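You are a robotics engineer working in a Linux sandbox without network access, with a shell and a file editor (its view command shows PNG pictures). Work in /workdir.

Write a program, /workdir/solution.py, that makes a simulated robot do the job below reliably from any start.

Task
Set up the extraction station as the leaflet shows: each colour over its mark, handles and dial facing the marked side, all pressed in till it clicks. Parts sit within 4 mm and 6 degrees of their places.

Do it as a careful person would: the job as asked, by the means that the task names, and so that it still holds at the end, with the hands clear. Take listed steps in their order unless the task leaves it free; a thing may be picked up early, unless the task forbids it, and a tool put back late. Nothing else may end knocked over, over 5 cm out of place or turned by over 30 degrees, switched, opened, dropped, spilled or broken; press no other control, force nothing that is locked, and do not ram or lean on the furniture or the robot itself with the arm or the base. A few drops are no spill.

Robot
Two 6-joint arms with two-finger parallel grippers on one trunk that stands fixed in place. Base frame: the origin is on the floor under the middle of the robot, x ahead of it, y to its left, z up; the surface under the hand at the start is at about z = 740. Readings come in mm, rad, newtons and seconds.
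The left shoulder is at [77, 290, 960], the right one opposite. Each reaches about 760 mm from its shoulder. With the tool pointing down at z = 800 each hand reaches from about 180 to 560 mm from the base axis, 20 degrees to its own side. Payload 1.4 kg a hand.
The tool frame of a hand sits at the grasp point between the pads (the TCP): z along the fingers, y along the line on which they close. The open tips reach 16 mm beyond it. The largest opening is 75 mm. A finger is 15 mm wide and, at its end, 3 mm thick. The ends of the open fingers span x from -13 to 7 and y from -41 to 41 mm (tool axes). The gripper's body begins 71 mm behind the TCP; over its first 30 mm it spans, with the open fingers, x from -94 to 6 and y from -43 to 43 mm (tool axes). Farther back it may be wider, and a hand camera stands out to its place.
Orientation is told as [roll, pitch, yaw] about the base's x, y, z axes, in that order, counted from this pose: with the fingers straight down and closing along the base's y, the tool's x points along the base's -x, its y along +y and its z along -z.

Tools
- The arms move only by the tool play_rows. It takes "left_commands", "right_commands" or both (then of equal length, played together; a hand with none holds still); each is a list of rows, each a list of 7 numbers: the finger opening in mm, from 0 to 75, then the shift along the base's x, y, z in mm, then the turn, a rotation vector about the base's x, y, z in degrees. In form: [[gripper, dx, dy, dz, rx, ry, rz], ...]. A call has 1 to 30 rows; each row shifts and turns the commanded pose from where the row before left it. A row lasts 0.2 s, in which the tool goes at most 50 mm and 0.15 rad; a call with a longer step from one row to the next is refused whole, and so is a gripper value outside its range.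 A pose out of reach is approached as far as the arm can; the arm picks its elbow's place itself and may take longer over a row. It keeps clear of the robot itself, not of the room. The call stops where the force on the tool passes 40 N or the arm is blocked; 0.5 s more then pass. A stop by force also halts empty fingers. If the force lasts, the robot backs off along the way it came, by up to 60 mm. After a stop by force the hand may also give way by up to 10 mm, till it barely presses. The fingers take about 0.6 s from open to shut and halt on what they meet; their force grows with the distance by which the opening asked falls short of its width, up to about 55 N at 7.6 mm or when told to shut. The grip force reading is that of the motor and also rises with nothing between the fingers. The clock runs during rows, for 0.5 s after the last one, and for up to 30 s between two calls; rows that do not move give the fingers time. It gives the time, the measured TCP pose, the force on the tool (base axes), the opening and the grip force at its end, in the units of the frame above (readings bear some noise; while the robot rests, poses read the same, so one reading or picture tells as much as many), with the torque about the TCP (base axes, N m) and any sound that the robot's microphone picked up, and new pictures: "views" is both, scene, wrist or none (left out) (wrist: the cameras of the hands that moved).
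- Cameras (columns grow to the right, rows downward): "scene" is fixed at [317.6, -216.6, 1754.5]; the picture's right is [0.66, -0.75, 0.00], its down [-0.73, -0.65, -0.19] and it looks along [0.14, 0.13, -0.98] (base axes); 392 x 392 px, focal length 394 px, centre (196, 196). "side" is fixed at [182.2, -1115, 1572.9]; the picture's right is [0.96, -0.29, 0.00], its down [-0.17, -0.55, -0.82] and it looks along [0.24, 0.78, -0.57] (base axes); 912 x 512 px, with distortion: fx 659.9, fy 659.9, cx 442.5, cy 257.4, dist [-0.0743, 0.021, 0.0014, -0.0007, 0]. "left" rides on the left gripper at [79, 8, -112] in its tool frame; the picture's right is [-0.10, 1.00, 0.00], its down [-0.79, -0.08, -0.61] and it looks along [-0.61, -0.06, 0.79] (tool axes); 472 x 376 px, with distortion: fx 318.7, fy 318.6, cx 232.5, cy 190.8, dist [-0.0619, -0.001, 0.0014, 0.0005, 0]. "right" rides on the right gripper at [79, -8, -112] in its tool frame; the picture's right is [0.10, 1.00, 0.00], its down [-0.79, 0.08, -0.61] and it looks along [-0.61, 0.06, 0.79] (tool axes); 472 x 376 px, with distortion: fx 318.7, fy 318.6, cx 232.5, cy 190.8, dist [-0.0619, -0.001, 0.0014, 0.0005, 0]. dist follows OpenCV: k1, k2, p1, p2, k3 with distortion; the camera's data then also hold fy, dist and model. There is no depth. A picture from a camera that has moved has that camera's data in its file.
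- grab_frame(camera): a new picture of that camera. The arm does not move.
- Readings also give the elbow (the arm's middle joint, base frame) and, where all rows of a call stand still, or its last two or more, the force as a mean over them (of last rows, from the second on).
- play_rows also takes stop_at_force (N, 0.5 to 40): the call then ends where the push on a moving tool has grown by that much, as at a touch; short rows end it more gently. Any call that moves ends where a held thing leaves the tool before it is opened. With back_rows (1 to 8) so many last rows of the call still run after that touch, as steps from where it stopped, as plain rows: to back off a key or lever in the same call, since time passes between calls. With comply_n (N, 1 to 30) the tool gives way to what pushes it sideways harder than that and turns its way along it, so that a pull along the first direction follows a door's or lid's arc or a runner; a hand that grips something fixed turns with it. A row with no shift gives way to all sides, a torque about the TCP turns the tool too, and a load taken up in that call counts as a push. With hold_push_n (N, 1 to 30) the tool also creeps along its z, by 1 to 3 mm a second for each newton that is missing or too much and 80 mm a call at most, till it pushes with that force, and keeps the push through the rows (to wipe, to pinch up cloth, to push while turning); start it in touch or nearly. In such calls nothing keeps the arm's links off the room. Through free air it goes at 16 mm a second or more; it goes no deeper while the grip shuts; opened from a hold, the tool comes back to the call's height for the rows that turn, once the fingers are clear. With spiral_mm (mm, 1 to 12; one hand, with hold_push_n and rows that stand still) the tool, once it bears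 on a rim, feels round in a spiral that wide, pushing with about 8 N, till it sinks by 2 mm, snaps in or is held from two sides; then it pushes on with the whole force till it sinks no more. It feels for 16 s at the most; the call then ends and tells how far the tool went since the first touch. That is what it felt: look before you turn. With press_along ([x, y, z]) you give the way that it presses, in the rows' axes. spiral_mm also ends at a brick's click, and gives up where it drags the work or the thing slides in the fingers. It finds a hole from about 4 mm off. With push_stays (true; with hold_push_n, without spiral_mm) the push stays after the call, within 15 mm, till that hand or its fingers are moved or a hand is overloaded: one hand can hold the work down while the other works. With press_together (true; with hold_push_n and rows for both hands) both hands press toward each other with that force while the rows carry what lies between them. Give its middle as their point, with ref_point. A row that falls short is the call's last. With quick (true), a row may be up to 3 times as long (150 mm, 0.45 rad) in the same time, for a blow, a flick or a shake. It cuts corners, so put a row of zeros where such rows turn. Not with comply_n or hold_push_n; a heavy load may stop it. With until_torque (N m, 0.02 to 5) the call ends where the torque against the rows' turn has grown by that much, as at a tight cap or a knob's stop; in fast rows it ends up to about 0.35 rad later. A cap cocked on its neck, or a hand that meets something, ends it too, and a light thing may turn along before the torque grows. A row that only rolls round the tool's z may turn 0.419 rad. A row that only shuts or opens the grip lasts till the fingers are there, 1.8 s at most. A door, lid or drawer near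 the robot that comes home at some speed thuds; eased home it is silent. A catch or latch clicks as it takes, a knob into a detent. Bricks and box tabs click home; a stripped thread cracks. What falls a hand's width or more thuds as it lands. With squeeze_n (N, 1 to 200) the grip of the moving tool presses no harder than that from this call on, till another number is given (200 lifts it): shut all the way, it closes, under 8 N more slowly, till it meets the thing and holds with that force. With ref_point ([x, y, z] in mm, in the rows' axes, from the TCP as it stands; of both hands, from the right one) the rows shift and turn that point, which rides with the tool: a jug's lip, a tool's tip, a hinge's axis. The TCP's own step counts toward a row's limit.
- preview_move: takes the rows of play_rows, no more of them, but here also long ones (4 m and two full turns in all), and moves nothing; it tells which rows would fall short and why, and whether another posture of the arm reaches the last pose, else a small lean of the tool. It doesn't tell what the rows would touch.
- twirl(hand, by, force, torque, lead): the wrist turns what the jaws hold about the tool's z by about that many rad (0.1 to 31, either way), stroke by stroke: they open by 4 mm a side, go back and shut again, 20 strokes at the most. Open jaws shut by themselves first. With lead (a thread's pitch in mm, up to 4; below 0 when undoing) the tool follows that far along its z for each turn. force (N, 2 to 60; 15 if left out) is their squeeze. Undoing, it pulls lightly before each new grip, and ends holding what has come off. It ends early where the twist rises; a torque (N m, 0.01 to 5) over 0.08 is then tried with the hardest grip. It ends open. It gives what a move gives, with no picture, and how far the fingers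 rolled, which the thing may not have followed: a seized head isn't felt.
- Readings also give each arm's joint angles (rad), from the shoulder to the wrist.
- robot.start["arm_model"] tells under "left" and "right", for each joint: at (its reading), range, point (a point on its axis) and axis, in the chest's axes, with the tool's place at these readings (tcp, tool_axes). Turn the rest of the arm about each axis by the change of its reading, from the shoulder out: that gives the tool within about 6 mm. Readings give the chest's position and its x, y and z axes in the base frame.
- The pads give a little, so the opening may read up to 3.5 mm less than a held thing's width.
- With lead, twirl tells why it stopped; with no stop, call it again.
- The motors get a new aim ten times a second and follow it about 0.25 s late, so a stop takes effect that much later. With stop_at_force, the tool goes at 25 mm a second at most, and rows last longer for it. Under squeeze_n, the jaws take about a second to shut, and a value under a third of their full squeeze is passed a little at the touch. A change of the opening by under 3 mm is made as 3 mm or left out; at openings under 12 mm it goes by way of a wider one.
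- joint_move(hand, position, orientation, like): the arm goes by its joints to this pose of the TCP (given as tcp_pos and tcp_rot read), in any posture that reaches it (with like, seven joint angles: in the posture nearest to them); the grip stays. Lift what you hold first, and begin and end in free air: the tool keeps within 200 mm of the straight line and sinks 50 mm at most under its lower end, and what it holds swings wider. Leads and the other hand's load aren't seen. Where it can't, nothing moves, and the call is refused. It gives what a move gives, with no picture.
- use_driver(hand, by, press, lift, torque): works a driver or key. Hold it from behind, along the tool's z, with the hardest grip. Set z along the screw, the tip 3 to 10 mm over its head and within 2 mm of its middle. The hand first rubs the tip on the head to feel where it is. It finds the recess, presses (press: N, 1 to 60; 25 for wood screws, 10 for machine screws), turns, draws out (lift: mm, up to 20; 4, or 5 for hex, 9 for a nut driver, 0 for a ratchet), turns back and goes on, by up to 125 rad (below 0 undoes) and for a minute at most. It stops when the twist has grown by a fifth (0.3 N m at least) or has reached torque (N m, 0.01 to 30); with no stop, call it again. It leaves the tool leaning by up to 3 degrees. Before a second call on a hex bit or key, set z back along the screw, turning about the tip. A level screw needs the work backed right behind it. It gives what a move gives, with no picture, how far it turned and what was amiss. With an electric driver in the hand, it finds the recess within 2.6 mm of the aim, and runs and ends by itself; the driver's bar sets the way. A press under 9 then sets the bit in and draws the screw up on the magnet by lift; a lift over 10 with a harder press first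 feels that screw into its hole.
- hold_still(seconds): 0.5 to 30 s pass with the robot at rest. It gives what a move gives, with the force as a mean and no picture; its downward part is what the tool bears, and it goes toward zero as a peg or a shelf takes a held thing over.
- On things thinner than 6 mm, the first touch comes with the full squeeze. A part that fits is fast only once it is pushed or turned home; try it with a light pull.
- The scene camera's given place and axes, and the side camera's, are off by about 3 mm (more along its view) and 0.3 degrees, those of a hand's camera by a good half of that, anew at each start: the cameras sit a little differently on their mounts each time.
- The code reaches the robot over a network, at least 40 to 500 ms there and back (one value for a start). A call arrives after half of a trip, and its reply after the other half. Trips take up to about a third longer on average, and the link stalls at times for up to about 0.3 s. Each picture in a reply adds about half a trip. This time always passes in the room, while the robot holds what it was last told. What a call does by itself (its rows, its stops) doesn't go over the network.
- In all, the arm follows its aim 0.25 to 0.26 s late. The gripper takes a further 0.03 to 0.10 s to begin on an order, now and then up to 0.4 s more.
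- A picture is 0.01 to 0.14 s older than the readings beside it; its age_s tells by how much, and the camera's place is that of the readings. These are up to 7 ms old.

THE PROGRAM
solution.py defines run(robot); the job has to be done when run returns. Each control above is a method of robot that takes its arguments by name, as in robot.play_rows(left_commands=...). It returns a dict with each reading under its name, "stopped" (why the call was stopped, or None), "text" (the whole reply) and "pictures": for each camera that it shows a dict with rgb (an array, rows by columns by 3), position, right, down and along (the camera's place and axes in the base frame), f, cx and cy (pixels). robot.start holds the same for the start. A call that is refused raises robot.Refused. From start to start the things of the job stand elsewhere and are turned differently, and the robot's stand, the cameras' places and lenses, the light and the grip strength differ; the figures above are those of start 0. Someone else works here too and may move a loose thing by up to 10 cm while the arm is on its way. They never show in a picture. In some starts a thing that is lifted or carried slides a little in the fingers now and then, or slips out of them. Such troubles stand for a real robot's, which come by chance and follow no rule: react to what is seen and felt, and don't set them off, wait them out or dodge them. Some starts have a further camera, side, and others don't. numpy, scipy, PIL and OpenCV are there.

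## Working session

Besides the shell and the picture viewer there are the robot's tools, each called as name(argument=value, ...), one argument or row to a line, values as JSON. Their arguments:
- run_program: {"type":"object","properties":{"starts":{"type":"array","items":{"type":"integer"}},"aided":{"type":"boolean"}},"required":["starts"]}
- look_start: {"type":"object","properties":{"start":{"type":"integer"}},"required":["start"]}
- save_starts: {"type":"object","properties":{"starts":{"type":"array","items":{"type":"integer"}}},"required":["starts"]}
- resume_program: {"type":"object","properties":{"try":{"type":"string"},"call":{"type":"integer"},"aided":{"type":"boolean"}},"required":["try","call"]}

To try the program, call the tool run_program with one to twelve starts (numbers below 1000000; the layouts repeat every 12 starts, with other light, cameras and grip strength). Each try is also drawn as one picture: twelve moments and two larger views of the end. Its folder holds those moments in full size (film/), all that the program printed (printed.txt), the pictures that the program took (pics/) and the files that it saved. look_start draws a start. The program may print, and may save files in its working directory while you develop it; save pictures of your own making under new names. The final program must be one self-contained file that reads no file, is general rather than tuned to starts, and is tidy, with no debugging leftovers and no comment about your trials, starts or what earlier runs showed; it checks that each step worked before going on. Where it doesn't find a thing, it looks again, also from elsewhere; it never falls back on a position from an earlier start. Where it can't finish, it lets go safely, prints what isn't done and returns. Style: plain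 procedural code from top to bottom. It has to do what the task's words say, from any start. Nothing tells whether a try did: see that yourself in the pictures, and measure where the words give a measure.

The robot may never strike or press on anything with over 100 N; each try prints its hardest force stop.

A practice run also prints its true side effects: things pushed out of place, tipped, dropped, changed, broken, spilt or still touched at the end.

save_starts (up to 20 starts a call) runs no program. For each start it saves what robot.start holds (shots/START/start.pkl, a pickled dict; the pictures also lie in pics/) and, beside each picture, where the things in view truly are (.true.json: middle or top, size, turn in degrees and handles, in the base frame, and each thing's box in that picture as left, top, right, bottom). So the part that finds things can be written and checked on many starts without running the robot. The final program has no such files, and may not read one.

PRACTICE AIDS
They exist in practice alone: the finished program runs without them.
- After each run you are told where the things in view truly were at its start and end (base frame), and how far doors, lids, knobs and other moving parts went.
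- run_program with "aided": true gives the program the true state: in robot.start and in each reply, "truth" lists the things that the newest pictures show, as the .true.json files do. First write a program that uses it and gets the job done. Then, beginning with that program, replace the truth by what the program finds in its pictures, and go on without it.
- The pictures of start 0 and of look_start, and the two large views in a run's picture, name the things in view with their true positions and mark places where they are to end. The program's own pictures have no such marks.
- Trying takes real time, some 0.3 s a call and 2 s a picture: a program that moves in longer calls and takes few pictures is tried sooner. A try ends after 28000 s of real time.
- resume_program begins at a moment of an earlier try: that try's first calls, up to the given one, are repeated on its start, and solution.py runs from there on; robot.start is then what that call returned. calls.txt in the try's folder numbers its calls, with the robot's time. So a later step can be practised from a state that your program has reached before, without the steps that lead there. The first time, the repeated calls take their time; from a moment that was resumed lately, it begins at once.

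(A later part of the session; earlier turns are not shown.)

```bash
cd /workdir; ls; ls runs; wc -l src/*.py; cat build.py
```

```text
an1.py
an2.py
an3.py
an4.py
build.py
cal1.py
cal2.py
cal3.py
cal4.py
crop.py
dev.py
fin.py
geo.py
hdr.py
kin.py
lay.py
lib.py
mont.py
pics
raw.py
runs
shots
show.py
solution.py
src
start0
t1.py
t2.py
t_search.py
tank_obs.pkl
top.py
tr.py
v
vis.py
002_start0
003_start0
004_start0
005_start0
006_start0
007_start1
008_start1
009_start1
010_start1
011_start1
012_start1
013_start1
015_start0
016_start0
016_start2
016_start3
  315 src/a_vision.py
  134 src/b_models.py
  189 src/c_arm.py
   41 src/d_debug.py
  448 src/e_steps.py
  105 src/old_e_steps.py
  182 src/old_x_main.py
  182 src/x_main.py
   33 src/x_test1.py
 1629 total
import sys,re
# build.py main_file [final]
final=len(sys.argv)>2 and sys.argv[2]=='final'
fs=['src/a_vision.py','src/b_models.py','src/c_arm.py']+([] if final else ['src/d_debug.py'])+['src/'+f for f in sys.argv[1].split(',')]
t=''.join(open(f).read() for f in fs)
if final: t=''.join(l for l in t.splitlines(True) if not l.rstrip().endswith('#DBG'))
else: t+='''

_run = run
def run(robot):
    try: _run(robot)
    finally: dbg_save()
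'''
if len(sys.argv)>2 and not final:
    import base64
    t=t.replace('STATE = None','STATE = %r'%base64.b64encode(open(sys.argv[2],'rb').read()))
open('solution.py','w').write(t);compile(t,'solution.py','exec');print(len(t.splitlines()),'lines')
```

```bash
cd /workdir; cat src/c_arm.py; cat src/d_debug.py
```

```text
# ---------------------------------------------------------------- the arms
# The joints are springs with friction: each trails its aim by LAG, on the side it came from.
# Every path is therefore aimed that much ahead, and a push is made by aiming past the stop.

JOINTS = [0, 1, 3, 4, 5, 6]
LAG = np.array([6, 13, 12, 9, 7, 10]) * 1e-3  # rad
STIFFNESS = np.array([80, 80, 80, 10, 10, 10]) * 1e3  # N mm per rad
DOWN = np.diag([-1., 1, -1])
SIDE = dict(left=1, right=-1)
S = {}  # the robot, its last reply, and under each hand's name that arm's state


class Trouble(Exception):
    """A step can't be finished."""


def tool(p, pitch, yaw):
    """A hand at p whose fingers lean by pitch toward the heading yaw."""
    return frame(p, Rotation.from_euler('yz', [-pitch, yaw], degrees=True).as_matrix() @ DOWN)


def raised(T, height):
    return frame(Z * height) @ T


def reading(hand):
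    reply = S['reply']
    return frame(reply[hand + '_tcp_pos'], Rotation.from_euler('xyz', reply[hand + '_tcp_rot']).as_matrix() @ DOWN)


def pose(hand):
    """The hand's reading, with the lean taken out that its camera has shown it to have."""
    return twisted(reading(hand), np.r_[0, 0, 0, S[hand]['skew']])


def as_read(hand, T):
    return twisted(T, np.r_[0, 0, 0, -S[hand]['skew']])


def angles(hand):
    return np.array(S['reply'][hand + '_joint angles'])[JOINTS]


def width(hand):
    return S['reply'][hand + '_width']


def chain(hand, q):
    """The tool's pose and Jacobian at these joint angles."""
    model, T, axes, points = S[hand]['model'], S['chest'], [], []
    for j, angle in zip(JOINTS, q):
        axis, point = unit(np.array(model['axis'][j])), np.array(model['point'][j])
        axes.append(T[:3, :3] @ axis)
        points.append(apply(T, point))
        R = turn(axis * (angle - model['at'][j]))
        T = T @ frame(point - R @ point, R)
    T = T @ frame(model['tcp'], Rotation.from_matrix(np.array(model['tool_axes']).T).as_matrix())
    return T, np.hstack([np.cross(axes, T[:3, 3] - np.array(points)), axes]).T


def solve(hand, T, q=None):
    """Joint angles and Jacobian for a pose, and whether the arm gets there with room to spare."""
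    low, high = np.array(S[hand]['model']['range'])[JOINTS].T
    q, scale = angles(hand) if q is None else q, np.array([1, 1, 1, 200, 200, 200])
    for _ in range(40):
        at, J = chain(hand, q)
        e, A = twist(at, as_read(hand, T)) * scale, J * scale[:, None]
        if norm(e) < .02:
            break
        step = np.linalg.solve(A.T @ A + 30 * np.eye(6), A.T @ e)
        q = np.clip(q + step * min(1, .3 / np.abs(step).max()), low, high)
    return q, J, norm(e) < 1 and np.all(q > low + [.05, .05, .5, .05, .05, .05]) and np.all(q < high - .05)


def call(name, **arguments):
    S['reply'] = getattr(S['robot'], name)(**arguments)
    S['snapped'] |= 'heard: snap' in S['reply']['text']
    dbg_call(name, arguments)  #DBG
    return S['reply']


def jump(hand, T):
    """Goes through free air by the joints, which also makes the arm's aim known."""
    T = as_read(hand, T)
    rot = Rotation.from_matrix(T[:3, :3] @ DOWN).as_euler('xyz')
    call('joint_move', hand=hand, position=T[:3, 3].tolist(), orientation=rot.tolist())
    S[hand].update(aim=T, lag=np.zeros(6))


def aim_at(hand, T, J, longest=48):
    """The rows that take the aim to where it holds the hand at T, with the force that it is to bring to bear."""
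    arm = S[hand]
    wrench = np.r_[arm['force'], np.cross(T[:3, :3] @ arm['lever'], arm['force'])]
    aim = twisted(as_read(hand, T), J @ (arm['lag'] + arm['sag'] + J.T @ wrench / STIFFNESS))
    step, arm['aim'] = twist(arm['aim'], aim), aim
    n = int(max(norm(step[:3]) / longest, norm(step[3:]) / min(.145, longest / 150))) + 1
    return [[float(arm['opening']), *(step[:3] / n).tolist(), *np.degrees(step[3:] / n).tolist()]] * n


def path(hand, legs):
    """The rows that lead straight through the legs, each a pose and a pace in mm per row."""
    arm, rows, start = S[hand], [], pose(hand)
    q = solve(hand, start)[0]
    for goal, pace in legs:
        d = twist(start, goal)
        n = int(max(norm(d[:3]) / pace, norm(d[3:]) / min(.12, pace / 150))) + 1
        for k in range(1, n + 1):
            T, before = twisted(start, d * k / n), q
            q, J, _ = solve(hand, T, q)
            arm['lag'] = np.where(np.abs(q - before) > .003 / n, np.sign(q - before) * LAG, arm['lag'])
            rows += aim_at(hand, T, J)
        start = goal
    return rows


def bearing(hand, T, force, lever=None, pace=8):
    """The rows after which a hand resting at T bears on a point of its frame with this force."""
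    S[hand].update(force=np.array(force, float), lever=S[hand]['lever'] if lever is None else lever)
    return aim_at(hand, T, solve(hand, T)[1], pace)


def play(hand, rows, **options):
    """Plays the rows; tells whether all of them were played out."""
    for k in range(0, len(rows), 30):
        reply = call('play_rows', **{hand + '_commands': rows[k:k + 30]}, **options)
        if reply['stopped'] or 'out of reach' in reply['text']:
            S[hand]['aim'] = reading(hand)
            return False
    return True


def move(hand, *legs, opening=None):
    if opening is not None:
        S[hand]['opening'] = opening
    return play(hand, path(hand, legs))


def grip(hand, opening):
    S[hand]['opening'] = opening
    play(hand, [[float(opening)] + [0.0] * 6] * 2)
    return width(hand)


def run_up(hand, T, way, length=22):
    """Where to start from so that every joint comes to T moving as it would to go on along way."""
    q, J, _ = solve(hand, T)
    rate = np.linalg.solve(J, np.r_[way, 0, 0, 0])
    sign = np.where(np.abs(rate) > 1e-4, np.sign(rate), 1)
    return twisted(T, -J @ (sign * np.maximum(np.abs(rate) * length, .016)))


def settle(hand, T, way=-Z, within=1.5, tries=3):
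    """Comes to rest at T, always from the same side, and learns how far off the aim that ends."""
    for _ in range(tries):
        move(hand, (run_up(hand, T, way), 25), (T, 7))
        e = twist(pose(hand), T)
        S[hand]['sag'] = np.clip(S[hand]['sag'] + .5 * np.linalg.solve(solve(hand, T)[1], e), -.03, .03)
        dbg('settle', hand, e[:3], np.degrees(e[3:]), 'sag', S[hand]['sag'] * 1e3)  #DBG
        if norm(e[:3] * [1, 1, .4]) < within:
            break


def snap(hand):
    """A new picture from that hand's camera, without what its fingers hide; H is the hand's pose in it."""
    picture = S['robot'].grab_frame(camera=hand)['pictures'][hand]
    view = make_view(picture)
    H = twisted(view['T'] @ inv(S[hand]['mount']), np.r_[0, 0, 0, S[hand]['skew']])
    view = covered(dict(view, T=H @ frame(-S[hand]['middle'] * Y) @ S[hand]['mount'], H=H), gripper_bodies(H, width(hand)), 5)
    dbg_view(hand, view, picture)  #DBG
    return view


def levelled(hand, H, T):
    """T stands upright in truth, so its lean as seen from H is the hand's: takes it out of both."""
    R = turn(np.cross(T[:3, 2], Z))
    S[hand]['skew'] = Rotation.from_matrix(R @ turn(S[hand]['skew'])).as_rotvec()
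    return frame(H[:3, 3] - R @ H[:3, 3], R) @ T


def wake(robot):
    start = robot.start
    if dbg_resume(robot): return  #DBG
    S.update(robot=robot, reply=start, snapped=False, chest=frame(start['chest position'], np.array(start['chest axes']).T))
    for hand in SIDE:
        S[hand] = dict(model=start['arm_model'][hand], mount=inv(reading(hand)) @ make_view(start['pictures'][hand])['T'],
                       aim=reading(hand), lag=np.zeros(6), sag=np.zeros(6), skew=np.zeros(3),
                       force=np.zeros(3), lever=np.zeros(3), opening=75, middle=0.0, load=None)


import pickle, re, os
np.set_printoptions(precision=1, suppress=True, linewidth=220)
LOG = []
def dbg(*a):
    print('[%d %.0fs]' % (len(LOG), S['reply']['time_s']), *[('%.2f' % x if isinstance(x, (float, np.floating)) else x) for x in a], flush=True)
def dbg_call(name, arguments):
    r = S['reply']
    LOG.append(dict(name=name, args=arguments, reply={k: v for k, v in r.items() if k != 'pictures'},
                    state={h: {k: v for k, v in S[h].items() if k in ('aim', 'lag', 'sag', 'skew')} for h in SIDE}))
    extra = [l for l in r['text'].split('\n') if l.strip() and not re.match(r'(left_|right_|time_s|chest |\w+ joints allow)', l)]
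    if r['stopped'] or extra: dbg('   !', r['stopped'], extra)
VIEWS = []
def dbg_view(hand, view, picture):
    view['id'] = len(VIEWS)
    ok, jpg = cv2.imencode('.png', picture['rgb'])
    VIEWS.append(dict(hand=hand, picture=dict(picture, rgb=jpg), H=view['H'], T=view['T'], width=width(hand), call=len(LOG), truth=S['reply'].get('truth')))
def dbg_save():
    pickle.dump((LOG, VIEWS), open('log.pkl', 'wb'))
def truth(name):
    return [(t['centre'], t['yaw'], t['tilt']) for t in S['reply'].get('truth', []) if name in t['name']]
STATE = None
def dbg_resume(robot):
    if STATE is None: return False
    import base64
    S.update(pickle.loads(base64.b64decode(STATE)))
    S.update(robot=robot)
    for p in S['parts']: p.update(PARTS[p['kind']])
    return True
def dbg_mark(tag):
    pickle.dump(dict({k: v for k, v in S.items() if k not in ('robot',)}, parts=[dict(p, model=None) for p in S['parts']], reply={k: v for k, v in S['reply'].items() if k != 'pictures'}, mark=tag), open('state_%s.pkl' % tag, 'wb'))
    dbg('=====', tag, 'calls so far', len(LOG) + len(VIEWS))
def dbg_fit(view, name, T, share, met):
    VIEWS[view['id']].setdefault('fits', []).append((name, T, share, met, [dict(p, model=None) for p in S['parts']], list(S['done'])))
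    dbg('  see #%d' % view['id'], name, T[:3, 3], 'rpy', Rotation.from_matrix(T[:3, :3]).as_euler('xyz', degrees=True), share, int(met))
def tn(part):
    if isinstance(part, str): return truth(dict(rack='rack', top='tank top', tank='vacuum tank', stand='stand')[part])
    return truth('gauge' if part['kind'] == 'gauge' else COLOURS[part['colour']] + dict(tube=' fraction', stopcock=' stop', cartridge=' sorb')[part['kind']])
def rpy(T): return Rotation.from_matrix(T[:3, :3]).as_euler('xyz', degrees=True)
def six(d): return np.r_[d[:3], np.degrees(d[3:])]
```

```bash
cd /workdir; cat src/e_steps.py
```

```text
# ---------------------------------------------------------------- finding things

# For the rack and the top: the height at which it sits in the tank and how deep it goes in, where
# and from where it is gripped, its width there, its weight, and the room that the fingers take up.
BODIES = dict(rack=dict(seat=6.0, depth=86, point=(0, 0, 70), yaw=90, width=59, weight=2, cover=((-40, -8, 80), (40, 30, 150))),
              top=dict(seat=80.0, depth=12, point=(0, 0, 38), yaw=180, width=26, weight=3, cover=((-24, -20, 38), (10, 20, 110))))
LOOKOUTS = dict(right=[((330, -250, 960), 12, 0), ((450, -330, 940), 15, 0), ((420, -150, 940), 15, 0),
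                       ((300, -330, 960), -12, 0), ((300, -130, 960), -12, 0)],
                left=[((340, 120, 960), 8, -10), ((430, 130, 950), 15, -10), ((280, 60, 980), 5, -55),
                      ((320, 200, 960), -10, 0), ((400, 60, 985), 20, -45)])


def model_of(name):
    """The thing's model and spots as far as it has been built up or emptied."""
    if name == 'stand':
        return stand_model(S['parts']), stand_spots(S['parts'])
    pieces = [(part_model(p), seat_of(p)) for p in S['parts'] if p['at'] == name]
    if name == 'tank':
        spots = ring_spots(-42, 16) + [(113, 0, 48, YELLOW, 1), (-98, 0, 32, YELLOW, .5)]
        if 'rack' in S['done']:
            pieces.append((obstacle(rack_model), BODIES['rack']['seat'] * Z))
        if 'top' in S['done']:
            pieces.append((model_of('top')[0], BODIES['top']['seat'] * Z))
        return joined((tank_model, 0 * Z), *pieces), spots
    if S['right']['load'] == name:
        pieces.append((lambda eye: (np.zeros((0, 11)), [BODIES[name]['cover']]), 0 * Z))
    model, z = (rack_model, 42) if name == 'rack' else (top_model, 37)
    return joined((model, 0 * Z), *pieces), ring_spots(0, z)


def spot(view, name, guess=None, wide=True):
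    """The thing's pose in this picture, or None."""
    model, spots = model_of(name)

    def candidates():
        if guess is not None:
            yield guess
            yield aligned(view, spots, guess)
            yield from search(view, spots, guess[:3, 3], 50, guess[2, 3], 4)
        if wide:
            yield from search(view, spots, (480, -100), 400, BENCH if guess is None else guess[2, 3], 10)

    for T0 in candidates():
        T, share, met = fit(view, model, T0)
        if .3 < share < .9:
            T, share, met = fit(view, model, T)
        if share > .6 and met > 70 and T[2, 2] > .975:
            dbg_fit(view, name, T, share, met)  #DBG
            return T
    dbg('  no', name, 'in #%d' % view['id'])  #DBG
    return None


def enter(name, T):
    """Puts a thing on the map, with all that sits in one place with it."""
    levels = dict(tank=0.0, **{body: BODIES[body]['seat'] for body in BODIES if body in S['done']})
    S['map'][name] = T
    if name in levels:
        S['map'].update({other: raised(T, level - levels[name]) for other, level in levels.items()})


def look(hand, name):
    """Looks from where the hand is and enters the thing in the map; gives the view if it was seen."""
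    view, part = snap(hand), S[hand]['load']
    if isinstance(part, dict):
        follow(view, part)
        view = covered(view, [apply(view['H'] @ part['held'], part_corners(part))])
    T = spot(view, name, S['map'].get(name))
    if T is None:
        return None
    if name == 'tank' and 'top' in S['done']:
        port, share, met = fit(view, port_model, T, (2, 2, .3, .1, .1, .1), (4, 3, 2, 2))
        dbg_fit(view, 'port', port, share, met)  #DBG
        T = port if share > .6 else T
    enter(name, levelled(hand, view['H'], T))
    return dict(view, found=T)


def locate(hand, name):
    """Finds the thing from where the hand is, else from one lookout after the other."""
    view = look(hand, name)
    for p, pitch, yaw in LOOKOUTS[hand]:
        if view is None:
            travel(hand, tool(p, pitch, yaw), 960)
            view = look(hand, name)
    if view is None:
        raise Trouble('the %s is nowhere to be seen' % name)
    return view


def read_colours(view):
    """Gives the parts in the stand their colours; tells whether the picture left no doubt."""
    hues, sure = spot_maps(view), True
    for kind in ('tube', 'stopcock', 'cartridge'):
        row, seen = [p for p in S['parts'] if p['kind'] == kind], []
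        for part in row:
            centre = apply(view['found'], part['place'] + part['band'] * Z)
            front = centre + part['r'] * unit((view['T'][:3, 3] - centre) * [1, 1, 0])
            u, v = project(view, front + np.outer(np.linspace(-2, 3, 6), Z)).T
            seen.append([map_coordinates(hues[colour], [v, u], order=1).mean() for colour in range(3)])
        ranked = sorted((np.array(seen)[range(3), order].sum(), order) for order in permutations(range(3)))
        dbg(kind, ranked[-2:])  #DBG
        sure &= ranked[-1][0] - ranked[-2][0] > .7
        for part, colour in zip(row, ranked[-1][1]):
            part['colour'] = colour
    return sure


def survey():
    for hand in SIDE:
        jump(hand, tool(*LOOKOUTS[hand][0]))
    for p, pitch, yaw in LOOKOUTS['left']:
        travel('left', tool(p, pitch, yaw))
        view = look('left', 'stand')
        if view is not None and read_colours(view):
            break
        S['parts'] = full_stock()
    else:
        raise Trouble('the parts in the stand cannot be made out')
    for name in ('rack', 'tank', 'top'):
        locate('right', name)


# ---------------------------------------------------------------- taking hold

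def travel(hand, T, height=0.0, pace=35):
    """Goes to T, up first and down last, no lower on the way than the lower end or this height."""
    here = pose(hand)
    top = max(height, min(here[2, 3], T[2, 3]))
    legs = [(raised(end, top - end[2, 3]), pace) for end in (here, T) if end[2, 3] < top - 3]
    return move(hand, *legs, (T, pace))


def grasp_pose(hand, point, yaw, pitches, stops):
    """How to hold the hand, in a thing's frame, to take it at point and bring it to all these poses."""
    for pitch in pitches:
        G = tool(point, pitch, yaw)
        if all(solve(hand, T @ G)[2] for T in stops):
            return G
    return None


def approach(hand, name, choose, opening, clear, back=0, within=12):
    """Brings the open fingers to the grasp that choose gives, looking anew till the thing is where it was thought."""
    height = 900
    for _ in range(6):
        G = choose(S['map'][name])
        if G is None:
            raise Trouble('the %s is out of reach' % name)
        hover = frame(Z * clear + back * unit(G[:3, 0] * [1, 1, 0])) @ G
        S[hand]['opening'] = opening
        travel(hand, S['map'][name] @ hover, height)
        locate(hand, name)
        off = twist(pose(hand), S['map'][name] @ hover)
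        dbg('approach', name, 'pitch', np.degrees(np.arccos(-G[2, 2])), 'off', six(off))  #DBG
        if norm(off * [1, 1, .5, 100, 100, 100]) < within:
            goal = S['map'][name] @ G
            over = raised(goal, clear - 12)
            move(hand, (run_up(hand, over, -Z, 12), 25), (over, 8), (goal, 8))
            dbg('  at grasp', twist(pose(hand), goal)[:3])  #DBG
            return G
        height = 0 if norm(off[:3]) < 25 else 900
    raise Trouble('the hand does not get over the %s' % name)


def let_go(hand, opening, lift):
    """Takes all force off the hand, opens it and draws it straight up."""
    here = pose(hand)
    S[hand].update(lag=S[hand]['lag'] / 2, load=None)
    play(hand, bearing(hand, here, 0 * Z))
    grip(hand, opening)
    move(hand, (raised(here, min(lift, 25)), 8), (raised(here, lift), 20))


def holds(hand, size):
    return size - 4.5 < width(hand) < size + 3


# ---------------------------------------------------------------- tank, rack and top

WORKPLACES = [flat((x, y, BENCH), -135) for x, y in ((325, -100), (320, -70), (345, -90), (315, -40), (320, -130))]
FOOTPRINTS = dict(tank=((-108, -42), (125, 42)), rack=((-77, -34), (77, 34)), top=((-85, -43), (85, 43)), stand=((-66, -88), (66, 88)))


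def room_for_tank(T):
    """The gap between the tank, if it stood at T, and the nearest other thing."""
    low, high = FOOTPRINTS['tank']
    points = apply(T, [(x, y, 0) for x in np.linspace(low[0], high[0], 16) for y in np.linspace(low[1], high[1], 5)])
    gaps = []
    for name in {'rack', 'top', 'stand'} - set(S['done']):
        local = apply(inv(S['map'][name]), points)[:, :2]
        gaps.append(norm(local - np.clip(local, *FOOTPRINTS[name]), axis=1).min())
    return min(gaps)


def watch():
    """Puts the left hand where it sees the whole tank from its marked side, and looks."""
    tank = S['map']['tank']
    yaw = heading(tank) + 75
    S['left']['opening'] = 75
    travel('left', tool(apply(flat((*tank[:2, 3], BENCH + 235), yaw), -195 * X), 33, yaw))
    return locate('left', 'tank')


def tank_is_handy():
    offsets = [twist(S['map']['tank'], place) for place in WORKPLACES]
    return any(norm(off[:2]) < 35 and abs(off[5]) < .25 for off in offsets)


def place_tank():
    """Carries the tank by its end wall to where both hands reach it."""
    for _ in range(4):
        if tank_is_handy():
            watch()
            if tank_is_handy():
                return
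        goal = max(WORKPLACES, key=lambda T: min(room_for_tank(T), 45))

        def lift(T):
            return 30 if min(room_for_tank(twisted(T, k * twist(T, goal))) for k in np.linspace(0, 1, 12)) > 25 else 105

        G = approach('right', 'tank', lambda T: grasp_pose('right', (81, 0, 80), 90, range(10, 60, 5), [T, raised(T, max(lift(T), 45))]), 40, 45, 50, 15)
        grip('right', 0)
        dbg('tank grip', width('right'), tn('tank'), 'goal', goal[:2, 3], 'lift', lift(S['map']['tank']))  #DBG
        if holds('right', 6):
            here, height = pose('right'), lift(S['map']['tank'])
            G = inv(S['map']['tank']) @ here
            end = raised(goal, S['map']['tank'][2, 3] - BENCH) @ G
            S['right']['load'] = 'tank'
            play('right', bearing('right', here, 6 * Z, apply(inv(G), (8, 0, 40))) + path('right', [
                (raised(here, 20), 8), (raised(here, height), 15), (raised(end, height), 20), (raised(end, 20), 10), (end, 5)]))
            dbg('tank down', width('right'), tn('tank'), six(twist(pose('right'), end)))  #DBG
            play('right', bearing('right', pose('right'), -2 * Z))
            enter('tank', flat(apply(pose('right') @ inv(G), 0 * Z), heading(pose('right') @ inv(G))))
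        let_go('right', 30, 60)
        dbg('tank left', tn('tank'))  #DBG
    raise Trouble('the tank does not come within reach of both hands')


def body_grasp(name, T):
    spec = BODIES[name]
    over = raised(S['map']['tank'], spec['seat'] + spec['depth'] + 25)
    return grasp_pose('right', spec['point'], spec['yaw'], range(0, 35, 10) if name == 'rack' else (0, 10), [T, raised(T, 110), over])


def draw_near():
    """Hooks the open fingers behind the top's bar and slides it to where the hand can take it from above."""
    G = approach('right', 'top', lambda T: grasp_pose('right', (0, 22, 36), 90, range(10, 65, 5), [T, raised(T, 40)]), 75, 40, 20)
    goal = flat((485, -335, S['map']['top'][2, 3]), -110)
    S['right'].update(force=np.array([-2, 0, -1.5]), lever=16 * Z)
    move('right', (goal @ G, 10))
    dbg('drawn', tn('top'), six(twist(pose('right'), goal @ G)))  #DBG
    S['right']['force'] = 0 * Z
    move('right', (frame((8, 0, 10)) @ goal @ G, 8), (frame((8, 0, 50)) @ goal @ G, 15), (frame((-60, 0, 110)) @ goal @ G, 25))
    S['map']['top'] = goal
    locate('right', 'top')


def take_body(name):
    """Lifts the rack or the top; gives its pose in the hand."""
    spec = BODIES[name]
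    for _ in range(5):
        if name == 'top' and body_grasp(name, frame(15 * X) @ S['map'][name]) is None:
            draw_near()
            continue
        G = approach('right', name, lambda T: body_grasp(name, T), min(spec['width'] + 24, 75), 45)
        grip('right', 0)
        dbg('body grip', width('right'), tn(name))  #DBG
        if holds('right', spec['width']):
            here = pose('right')
            S['right'].update(force=spec['weight'] * Z, lever=apply(inv(G), 20 * Z), load=name)
            move('right', (raised(here, 20), 8), (raised(here, 110), 20))
            if holds('right', spec['width']):
                return inv(G)
        let_go('right', 75, 60 if S['right']['load'] is None else 1)
        locate('right', name)
    raise Trouble('the %s cannot be gripped' % name)


def seen_in_tank(name, height):
    """The body's pose in the tank's frame, as the left hand sees the two together."""
    view = look('left', 'tank') or watch()
    T = spot(view, name, view['found'] @ frame(height * Z), False)
    if T is None:
        raise Trouble('the %s cannot be made out over the tank' % name)
    dbg('rel', (inv(view['found']) @ T)[:3, 3], rpy(inv(view['found']) @ T), tn(name), tn('tank'))  #DBG
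    return inv(view['found']) @ T


def fit_body(name):
    """The right hand lowers the rack or the top into the tank, guided by the left hand's camera."""
    spec = BODIES[name]
    seat = frame(spec['seat'] * Z)
    place_tank()
    held = take_body(name)
    tank, gap = S['map']['tank'], spec['depth'] + 18
    goal = raised(tank @ seat @ inv(held), gap)
    travel('right', raised(goal, 15), goal[2, 3] + 15, 25)
    for _ in range(12):
        view = snap('right')
        T, share, met = fit(view, model_of(name)[0], view['H'] @ held, (6, 6, 6, 5, 5, 5), pivot=spec['point'])
        dbg_fit(view, name, T, share, met)  #DBG
        if share > .6:
            dbg('held', six(twist(held, inv(view['H']) @ T)))  #DBG
            held = inv(view['H']) @ T
        settle('right', raised(tank @ seat @ inv(held), gap), tries=2)
        seen = seen_in_tank(name, spec['seat'] + gap)
        tank = levelled('right', pose('right'), pose('right') @ held @ inv(seen))
        gap = spec['depth'] + 6
        if norm(twist(raised(seat, gap), seen) * [1, 1, .2, 60, 60, 80]) > 2.5:
            continue
        end = tank @ seat @ inv(held)
        move('right', (run_up('right', raised(end, gap), -Z), 25), (raised(end, gap), 7), (raised(end, gap - 15), 6), (end, 7))
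        play('right', bearing('right', pose('right'), -5 * Z))
        dbg('down', six(twist(pose('right'), end)))  #DBG
        off = twist(seat, seen_in_tank(name, spec['seat'] + pose('right')[2, 3] - end[2, 3]))
        if norm(off * [.5, .5, 1, 60, 60, 30]) < 4:
            let_go('right', min(spec['width'] + 24, 75), 80)
            S['done'].append(name)
            enter('tank', S['map']['tank'])
            travel('right', tool((300, -380, 960), 0, 0))
            return
        S['right']['force'] = spec['weight'] * Z
        move('right', (raised(end, gap + 5), 8))
    raise Trouble('the %s does not go into the tank' % name)


# ---------------------------------------------------------------- tubes, stopcocks, cartridges and gauge

CRUISE = BENCH + 190


def label(part):
    return part['kind'] if part['kind'] == 'gauge' else '%s %s' % (COLOURS[part['colour']], part['kind'])


def follow(view, part):
    """Keeps track of how the part lies between the fingers."""
    tilt = .7 if part['kind'] == 'tube' else 2
    T, share, met = fit(view, part_model(part), view['H'] @ part['held'], (.5, .5, 3, tilt, tilt / 2, 3), (6, 4, 2, 2), part['grip'] * Z)
    dbg_fit(view, (part['kind'], part['colour']), T, share, met)  #DBG
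    dbg('   follow', six(twist(np.eye(4), inv(view['H'] @ part['held']) @ T)), width('left'), tn(part))  #DBG
    if share > .4:
        part['held'] = inv(view['H']) @ T


def part_grasp(part, stand):
    home, seat = stand @ frame(part['place']), S['map'][part['host']] @ frame(seat_of(part))
    stops = [home, raised(home, 100 - part['foot']), seat, raised(seat, max(CRUISE - part['grip'] - seat[2, 3], 45))]
    G = grasp_pose('left', part['grip'] * Z, 90, range(15, 50, 5), stops)
    return None if G is None else frame(part['place']) @ G


def take_part(part):
    """Draws the part out of the stand and notes how it lies in the hand."""
    for _ in range(3):
        G = approach('left', 'stand', lambda T: part_grasp(part, T), 2 * part['r'] + 22, 45, 0, 6)
        grip('left', 0)
        dbg('part grip', label(part), width('left'), tn(part))  #DBG
        if holds('left', 2 * part['r']):
            view = snap('left')
            stand = spot(view, 'stand', S['map']['stand'], False)
            T0 = (view['H'] @ inv(G) if stand is None else stand) @ frame(part['place'])
            T, share, met = fit(view, part_model(part), T0, (1, .5, .7, .7, 3, 5), (5, 3, 2, 2), 8 * Z)
            dbg_fit(view, (part['kind'], part['colour']), T, share, met)  #DBG
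            part.update(held=inv(view['H']) @ (T if share > .5 else T0), at='hand')
            middle = apply(part['held'], part['grip'] * Z)[1]
            dbg('  held', six(twist(frame(-part['place']) @ G, inv(part['held']))), 'middle', middle, S['left']['middle'])  #DBG
            S['left']['middle'] += .7 * middle
            part['held'] = frame(-.7 * middle * Y) @ part['held']
            S['left']['load'] = part
            here = pose('left')
            move('left', (raised(here, 30 - part['foot']), 6), (raised(here, 100 - part['foot']), 20))
            return
        let_go('left', 2 * part['r'] + 22, 50)
    raise Trouble('the %s cannot be gripped' % label(part))


def front_way(part, H):
    """Two poses before the tank's marked side, at its red end and at the part's seat, for a hand that works at H."""
    H = raised(H, max(CRUISE - H[2, 3], 15))
    return [frame(S['map']['tank'][:3, :3] @ (dx, -70, 0)) @ H for dx in (-60 - seat_of(part)[0], 0)]


def seated_hand(part):
    return S['map'][part['host']] @ frame(seat_of(part)) @ inv(part['held'])


def press(part, goal):
    """Pushes harder step by step; tells whether the part has gone home."""
    for force in (3, 6) if part['kind'] == 'tube' else (5, 10, 13, 16, 19, 22, 26):
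        here = pose('left')
        short = here[2, 3] - goal[2, 3]
        if S['snapped'] or short < -7 or force > 16 and short > 3:
            break
        play('left', bearing('left', raised(goal, min(short, 3)), -force * Z, apply(part['held'], part['grip'] * Z)))
        dbg('  push', force, six(twist(goal, pose('left'))), tn(part), tn('tank') if part['kind'] == 'gauge' else '', S['reply']['left_ft_force'])  #DBG
    return abs(pose('left')[2, 3] - goal[2, 3]) < 4 if part['kind'] == 'tube' else S['snapped']


def fit_part(part):
    take_part(part)
    move('left', *[(T, 30) for T in front_way(part, seated_hand(part))])
    locate('left', part['host'])
    gap = part['depth'] + 7
    first = raised(seated_hand(part), gap + (22 if part['kind'] == 'gauge' else 8))
    travel('left', first, pose('left')[2, 3], 20)
    for shift in (0, 1.5, -1.5, 3, -3):
        for _ in range(4):
            locate('left', part['host'])
            hover = raised(seated_hand(part), gap)
            dbg('  hover off', six(twist(pose('left'), hover)))  #DBG
            if norm(twist(pose('left'), hover) * [1, 1, .4, 50, 50, 30]) < 2:
                break
            settle('left', hover, tries=1)
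        goal = frame(shift * S['map']['tank'][:3, 1]) @ seated_hand(part)
        hover, S['snapped'] = raised(goal, gap), False
        move('left', (run_up('left', hover, -Z), 25), (hover, 7), (raised(hover, -13), 5), (goal, 6))
        dbg('  down', six(twist(goal, pose('left'))), tn(part))  #DBG
        if press(part, goal):
            let_go('left', part['leave'], 45)
            part['at'] = part['host']
            move('left', *[(T, 30) for T in front_way(part, goal)[::-1]])
            dbg('  done', label(part), tn(part), tn(part['host']))  #DBG
            return
        play('left', bearing('left', pose('left'), 0 * Z))
        move('left', (raised(hover, 5), 6))
    raise Trouble('the %s does not go home' % label(part))


def run(robot):
    wake(robot)
    if 'mark' not in S:  #DBG
        S.update(map={}, parts=full_stock(), done=[])
        survey()
        dbg_mark('survey')  #DBG
    for step in ('rack', 'tube', 'top', 'stopcock', 'cartridge', 'gauge'):
        if step in S['done']: continue  #DBG
        if step in BODIES:
            fit_body(step)
            dbg_mark(step)  #DBG
        for part in sorted((p for p in S['parts'] if p['kind'] == step), key=lambda p: -p['colour']):
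            if part['at'] != 'stand': continue  #DBG
            fit_part(part)
            dbg_mark('%s%d' % (step, part['colour']))  #DBG
    watch()
```

```bash
cd /workdir; cat src/a_vision.py
```

```text
"""Sets up the extraction station: rack, tubes, top, stopcocks, cartridges, gauge.

Poses are 4 x 4 matrices in mm. A thing's frame has its origin under its middle, X toward the
blue end and Z up; marks, handles and dial face its -Y. An arm's readings are off by some degrees,
so each arm keeps its own map of the things and works from what its camera sees from close by.
"""
from itertools import permutations

import cv2
import numpy as np
from scipy.ndimage import map_coordinates
from scipy.spatial.transform import Rotation

X, Y, Z = np.eye(3)
RED, YELLOW, BLUE, COLOUR, LIGHT, DARK, EDGE = range(7)
COLOURS = ('red', 'yellow', 'blue')
STATIONS = (-48, 0, 48)
BENCH = 740.0
inv, norm = np.linalg.inv, np.linalg.norm


# ---------------------------------------------------------------- geometry

def unit(v):
    return v / (norm(v, axis=-1, keepdims=True) + 1e-12)


def turn(v):
    return Rotation.from_rotvec(v).as_matrix()


def frame(p=(0, 0, 0), R=np.eye(3)):
    T = np.eye(4)
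    T[:3, :3], T[:3, 3] = R, p
    return T


def flat(p, yaw=0.0):
    return frame(p, turn(Z * np.radians(yaw)))


def apply(T, p):
    return np.asarray(p, float) @ T[:3, :3].T + T[:3, 3]


def heading(T):
    return np.degrees(np.arctan2(T[1, 0], T[0, 0]))


def twist(A, B):
    """The shift and the turn, in base axes, that lead from pose A to pose B."""
    return np.r_[B[:3, 3] - A[:3, 3], Rotation.from_matrix(B[:3, :3] @ A[:3, :3].T).as_rotvec()]


def twisted(T, d):
    return frame(T[:3, 3] + d[:3], turn(d[3:]) @ T[:3, :3])


def corners(lo, hi):
    return np.array([(x, y, z) for x in (lo[0], hi[0]) for y in (lo[1], hi[1]) for z in (lo[2], hi[2])], float)


# ---------------------------------------------------------------- pictures

def make_view(picture):
    rgb = picture['rgb'].astype(np.float32)
    r, g, b = np.moveaxis(rgb, 2, 0)
    hues = [r - np.maximum(g, b), np.minimum(r, g) - b, b - np.maximum(r, g)]
    light = .7 * r + .3 * g
    axes = np.array([picture['right'], picture['down'], picture['along']], float).T
    return dict(T=frame(picture['position'], Rotation.from_matrix(axes).as_matrix()),
                rgb=picture['rgb'],  #DBG
                f=np.array([picture['f'], picture.get('fy', picture['f'])]),
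                c=np.array([picture['cx'], picture['cy']]),
                dist=np.array(picture.get('dist', np.zeros(5)), float),
                maps=np.array(hues + [np.max(hues, 0), light, -light, light]),
                value=rgb.max(2), free=np.ones(light.shape, np.uint8))


def project(view, p):
    c = apply(inv(view['T']), p)
    z = np.maximum(c[..., 2], 1.0)
    x, y = np.clip(c[..., 0] / z, -1.3, 1.3), np.clip(c[..., 1] / z, -1.3, 1.3)
    k1, k2, p1, p2, k3 = view['dist']
    r = x * x + y * y
    s = 1 + r * (k1 + r * (k2 + r * k3))
    u = x * s + 2 * p1 * x * y + p2 * (r + 2 * x * x)
    v = y * s + 2 * p2 * x * y + p1 * (r + 2 * y * y)
    return np.stack([u, v], -1) * view['f'] + view['c']


def in_sight(view, uv):
    h, w = view['free'].shape
    u, v = np.round(uv[..., 0]).astype(int), np.round(uv[..., 1]).astype(int)
    return (u > 2) & (u < w - 3) & (v > 2) & (v < h - 3) & (view['free'][v.clip(0, h - 1), u.clip(0, w - 1)] > 0)


def covered(view, bodies, margin=3):
    """The view without what lies behind these convex bodies, each given by its corners."""
    free = view['free'].copy()
    for body in bodies:
        hull = cv2.convexHull(np.round(project(view, body)).astype(np.int32))
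        cv2.fillConvexPoly(free, hull, 0)
        cv2.polylines(free, [hull], True, 0, 2 * margin)
    return dict(view, free=free)


def gripper_bodies(H, opening):
    tip = [(7.5, 0, 16), (7.5, 1.5, 16), (-6, 0, 17), (8, 6.2, -13), (8, 0, -13), (-24, 0, -13)]
    root = tip[3:] + [(8, 23.4, -54), (8, 25, -70), (8, 0, -70), (-50, 0, -44)]
    bodies = [(np.array(part) + Y * opening / 2) * [1, side, 1] for part in (tip, root) for side in (-1, 1)]
    return [apply(H, body) for body in bodies + [corners((-20, -60, -80), (8, 60, -58))]]


# ---------------------------------------------------------------- contours
# A contour point is a row: place (3), tangent (3), the way to the side on which its channel
# reads higher (3), channel, shown. A model gives, for an eye in its frame, such rows and the
# solids that may hide them: boxes (low, high) and upright cylinders (x, y, radius, z0, z1).

def contour(p, tangent, inward, channel, shown=True):
    k = len(p)
    return np.column_stack([p, np.broadcast_to(tangent, (k, 3)), np.broadcast_to(inward, (k, 3)),
                            np.full(k, channel), np.broadcast_to(shown, k)])


def line(a, b, inward, channel, shown=True, k=8):
    a, b = np.array(a, float), np.array(b, float)
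    return contour(a + np.outer((np.arange(k) + 1) / (k + 1), b - a), unit(b - a), inward, channel, shown)


def spokes(k, axis=Z):
    t = (np.arange(k) + .5) * 2 * np.pi / k
    return np.outer(np.cos(t), X) + np.outer(np.sin(t), np.cross(axis, X))


def circle(centre, r, side, channel, k=24, axis=Z, shown=True):
    e = spokes(k, axis)
    return contour(centre + r * e, np.cross(axis, e), side * e, channel, shown)


def rim(eye, centre, r, up, channel, half=1, k=20):
    """The near (half 1) or far (half -1) arc of a circle round an upright cylinder."""
    e = spokes(k)
    return contour(centre + r * e, np.cross(Z, e), up * Z, channel, half * (e @ unit((eye - centre) * [1, 1, 0])) > .3)


def flanks(eye, foot, r, z0, z1, channel, k=6):
    """The two straight outlines of an upright cylinder."""
    d = (eye - foot) * [1, 1, 0]
    s = min(r / norm(d), .9)
    sides = [s * unit(d) + side * np.sqrt(1 - s * s) * np.cross(Z, unit(d)) for side in (-1, 1)]
    return np.vstack([line(foot + r * e + z0 * Z, foot + r * e + z1 * Z, -e, channel, k=k) for e in sides])


def outline(eye, lo, hi, channel, trim=0.0, k=10):
    """The level edges of a box that bound it as seen from the eye."""
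    box, out = np.array([lo, hi], float), []
    for axis, side in ((0, -1), (0, 1), (1, -1), (1, 1)):
        a, b, inward = box[1].copy(), box[1].copy(), -side * np.eye(3)[axis]
        a[axis] = b[axis] = box[(side + 1) // 2, axis]
        a[1 - axis], b[1 - axis] = box[0, 1 - axis] + trim, box[1, 1 - axis] - trim
        if side * (eye[axis] - a[axis]) > 0:
            a[2], b[2], inward = box[0, 2], box[0, 2], Z
        out.append(line(a, b, inward, channel, k=k))
    return np.vstack(out)


def joined(*pieces):
    """One model made of several, each given as (model, place)."""
    def model(eye):
        rows, solids = [], []
        for piece, place in pieces:
            place = np.array(place, float)
            c, s = piece(eye - place)
            rows.append(c + np.r_[place, np.zeros(8)])
            solids += [b + (place if len(b) == 2 else place[[0, 1, 0, 2, 2]] * [1, 1, 0, 1, 1]) for b in map(np.array, s)]
        return np.vstack(rows), solids
    return model


def obstacle(model):
    """A model that only hides things."""
    return lambda eye: (np.zeros((0, 11)), model(eye)[1])


def hidden(eye, p, solids):
    d = eye - p + 1e-9
    length, out = norm(d, axis=1), np.zeros(len(p), bool)
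    for solid in solids:
        if len(solid) == 2:
            a, b = (solid[0] - p) / d, (solid[1] - p) / d
            t0, t1 = np.minimum(a, b).max(1), np.maximum(a, b).min(1)
        else:
            x, y, r, z0, z1 = solid
            o, dd = p[:, :2] - [x, y], (d[:, :2] ** 2).sum(1)
            mid = -(o * d[:, :2]).sum(1) / dd
            half = np.sqrt(np.maximum(mid ** 2 - ((o ** 2).sum(1) - r * r) / dd, 0))
            a, b = (z0 - p[:, 2]) / d[:, 2], (z1 - p[:, 2]) / d[:, 2]
            t0, t1 = np.maximum(mid - half, np.minimum(a, b)), np.minimum(mid + half, np.maximum(a, b))
        out |= (t0 < 1) & ((t1 > t0) & (t0 * length > 3) | ((t1 - np.maximum(t0, 0)) * length > 6))
    return out


# ---------------------------------------------------------------- fitting

def find_edges(view, model, T, reach):
    """Looks across the model's contours, up to reach pixels, for the steps that they should show."""
    eye = apply(inv(T), view['T'][:3, 3])
    c, solids = model(eye)
    c = c[c[:, 10] > 0]
    uv = project(view, apply(T, c[:, :3]))
    along = unit(project(view, apply(T, c[:, :3] + .1 * c[:, 3:6])) - uv)
    across = along[:, ::-1] * [1, -1]
    side = ((project(view, apply(T, c[:, :3] + c[:, 6:9])) - uv) * across).sum(1)
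    keep = in_sight(view, uv) & (np.abs(side) > .1) & ~hidden(eye, c[:, :3], solids)
    c, uv, along, across = c[keep], uv[keep], along[keep], (across * np.sign(side)[:, None])[keep]
    s = np.arange(-reach - 1.5, reach + 1.51, .5)
    grid = uv[:, None, None] + s[:, None, None] * across[:, None, None] + np.c_[[-1, 0, 1]] * along[:, None, None]
    channel = np.broadcast_to(c[:, 9, None, None], grid.shape[:3])
    profile = map_coordinates(view['maps'], [channel, grid[..., 1], grid[..., 0]], order=1, mode='nearest').mean(2)
    level = map_coordinates(view['value'], [grid[:, 2:-2, 1, 1], grid[:, 2:-2, 1, 0]], order=1, mode='nearest')
    step = (profile[:, 4:] + profile[:, 3:-1] - profile[:, 1:-3] - profile[:, :-4]) / 2
    step = np.where(c[:, 9:10] == EDGE, np.abs(step), step)
    contrast, s, i = step / (level + 20), s[2:-2], np.arange(len(c))
    peak = (step[:, 1:-1] >= step[:, :-2]) & (step[:, 1:-1] > step[:, 2:]) & in_sight(view, grid[:, 3:-3, 1])
    k = np.argmax(peak * np.minimum(contrast[:, 1:-1], .25) * np.exp(-.5 * (s[1:-1] / reach) ** 2), 1) + 1
    before, at, after = step[i, k - 1], step[i, k], step[i, k + 1]
    weight = peak[i, k - 1] * np.clip((contrast[i, k] - .03) / .07, 0, 1)
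    offset = np.where(weight > 0, s[k] + .25 * (before - after) / np.minimum(before - 2 * at + after, -1e-6), 0)
    return c[:, :3], uv + offset[:, None] * across, across, weight


def fit(view, model, T0, spread=(25, 25, 25, 6, 6, 15), reaches=(11, 8, 5, 3, 2, 2), pivot=(0, 0, 0)):
    """Moves the model from T0 onto the picture's edges; spread (mm, degrees) is how far off T0 may be.

    Gives the pose, the share of the contour points in sight that were met, and their number."""
    def pose(d):
        R = turn(d[3:])
        return T0 @ frame(pivot - R @ pivot + d[:3], R)

    def miss(d):
        return ((project(view, apply(pose(d), points)) - uv) * across).sum(1)

    prior = np.diag(1 / np.r_[spread[:3], np.radians(spread[3:])] ** 2)
    d = np.zeros(6)
    for reach in reaches:
        points, uv, across, weight = find_edges(view, model, pose(d), reach)
        if weight.sum() < 6:
            return T0, 0.0, 0
        for scale in (reach / 2, reach / 3, reach / 4):
            e = miss(d)
            A = np.array([(miss(d + h) - e) / h.sum() for h in np.diag([.01] * 3 + [1e-4] * 3)]).T
            w = weight / (1 + (e / scale) ** 2) ** 2 / scale ** 2
            d = d - np.linalg.solve(A.T @ (A * w[:, None]) + prior, A.T @ (w * e) + prior @ d)
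    met = weight * (np.abs(miss(d)) < 1)
    return pose(d), met.mean(), met.sum()


def spot_maps(view):
    """For each channel that spots use, how clearly each free pixel shows it, from 0 to 1."""
    hues = view['maps'][:LIGHT] / (view['value'] + 20)
    hues = (hues - np.median(hues, axis=(1, 2), keepdims=True).clip(0) - .1) / .15
    dark = (.8 - view['maps'][LIGHT] / np.median(view['maps'][LIGHT][view['free'] > 0])) / .15
    return {channel: (np.clip(m, 0, 1) * view['free']).astype(np.float32)
            for channel, m in [*enumerate(hues), (DARK, dark)]}


def spread_out(layer, channel, sigma):
    layer = cv2.GaussianBlur(layer, (0, 0), sigma)
    return layer if channel == DARK else np.sqrt(np.minimum(layer, .4) / .4)


def aligned(view, spots, T, span=30):
    """T, moved by up to span mm across the line of sight to where its spots look most right."""
    maps = spot_maps(view)
    scale = view['f'][0] / max(apply(inv(view['T']), T[:3, 3])[2], 50)
    ticks = np.linspace(-span, span, 41) * scale
    du, dv = np.meshgrid(ticks, ticks)
    layers = {channel: spread_out(maps[channel], channel, 6 * scale) for channel in {spot[3] for spot in spots}}
    score = 0
    for x, y, z, channel, weight in spots:
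        u, v = project(view, apply(T, (x, y, z)))
        score = score + weight * map_coordinates(layers[channel], [v + dv, u + du], order=1)
    k = np.argmax(score)
    return frame(view['T'][:3, :3] @ [du.flat[k], dv.flat[k], 0] / scale) @ T


def search(view, spots, centre, span, level, count):
    """Upright poses round a centre at which a thing's spots (x, y, z, channel, weight) look right."""
    cell, pad = 3.0, 45
    n = int(span / cell)
    ticks = np.arange(-n - pad, n + pad + 1) * cell
    gx, gy = np.meshgrid(centre[0] + ticks, centre[1] + ticks, indexing='ij')
    maps = spot_maps(view)
    found = []
    for floor in (level - 22, level, level + 22):
        layers = {}
        for z, channel in {spot[2:4] for spot in spots}:
            uv = project(view, np.dstack([gx, gy, np.full_like(gx, floor + z)])).astype(np.float32)
            layers[z, channel] = spread_out(cv2.remap(maps[channel], uv[..., 0], uv[..., 1], cv2.INTER_LINEAR), channel, 7 / cell)
        for yaw in range(-180, 180, 6):
            score = 0
            for x, y, z, channel, weight in spots:
                i, j = np.round(apply(flat((0, 0, 0), yaw), (x, y, 0))[:2] / cell).astype(int) + pad
                score = score + weight * layers[z, channel][i:i + 2 * n + 1, j:j + 2 * n + 1]
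            for _ in range(2):
                i, j = np.unravel_index(score.argmax(), score.shape)
                found.append((score[i, j], flat((gx[i + pad, j + pad], gy[i + pad, j + pad], floor), yaw)))
                score[max(i - 15, 0):i + 16, max(j - 15, 0):j + 16] = -9
    poses = []
    for score, T in sorted(found, key=lambda f: -f[0]):
        if score > .9 and len(poses) < count and all(
                norm(twist(T, other) * [1, 1, .3, 0, 0, 100]) > 25 for other in poses):
            poses.append(T)
    return poses
```

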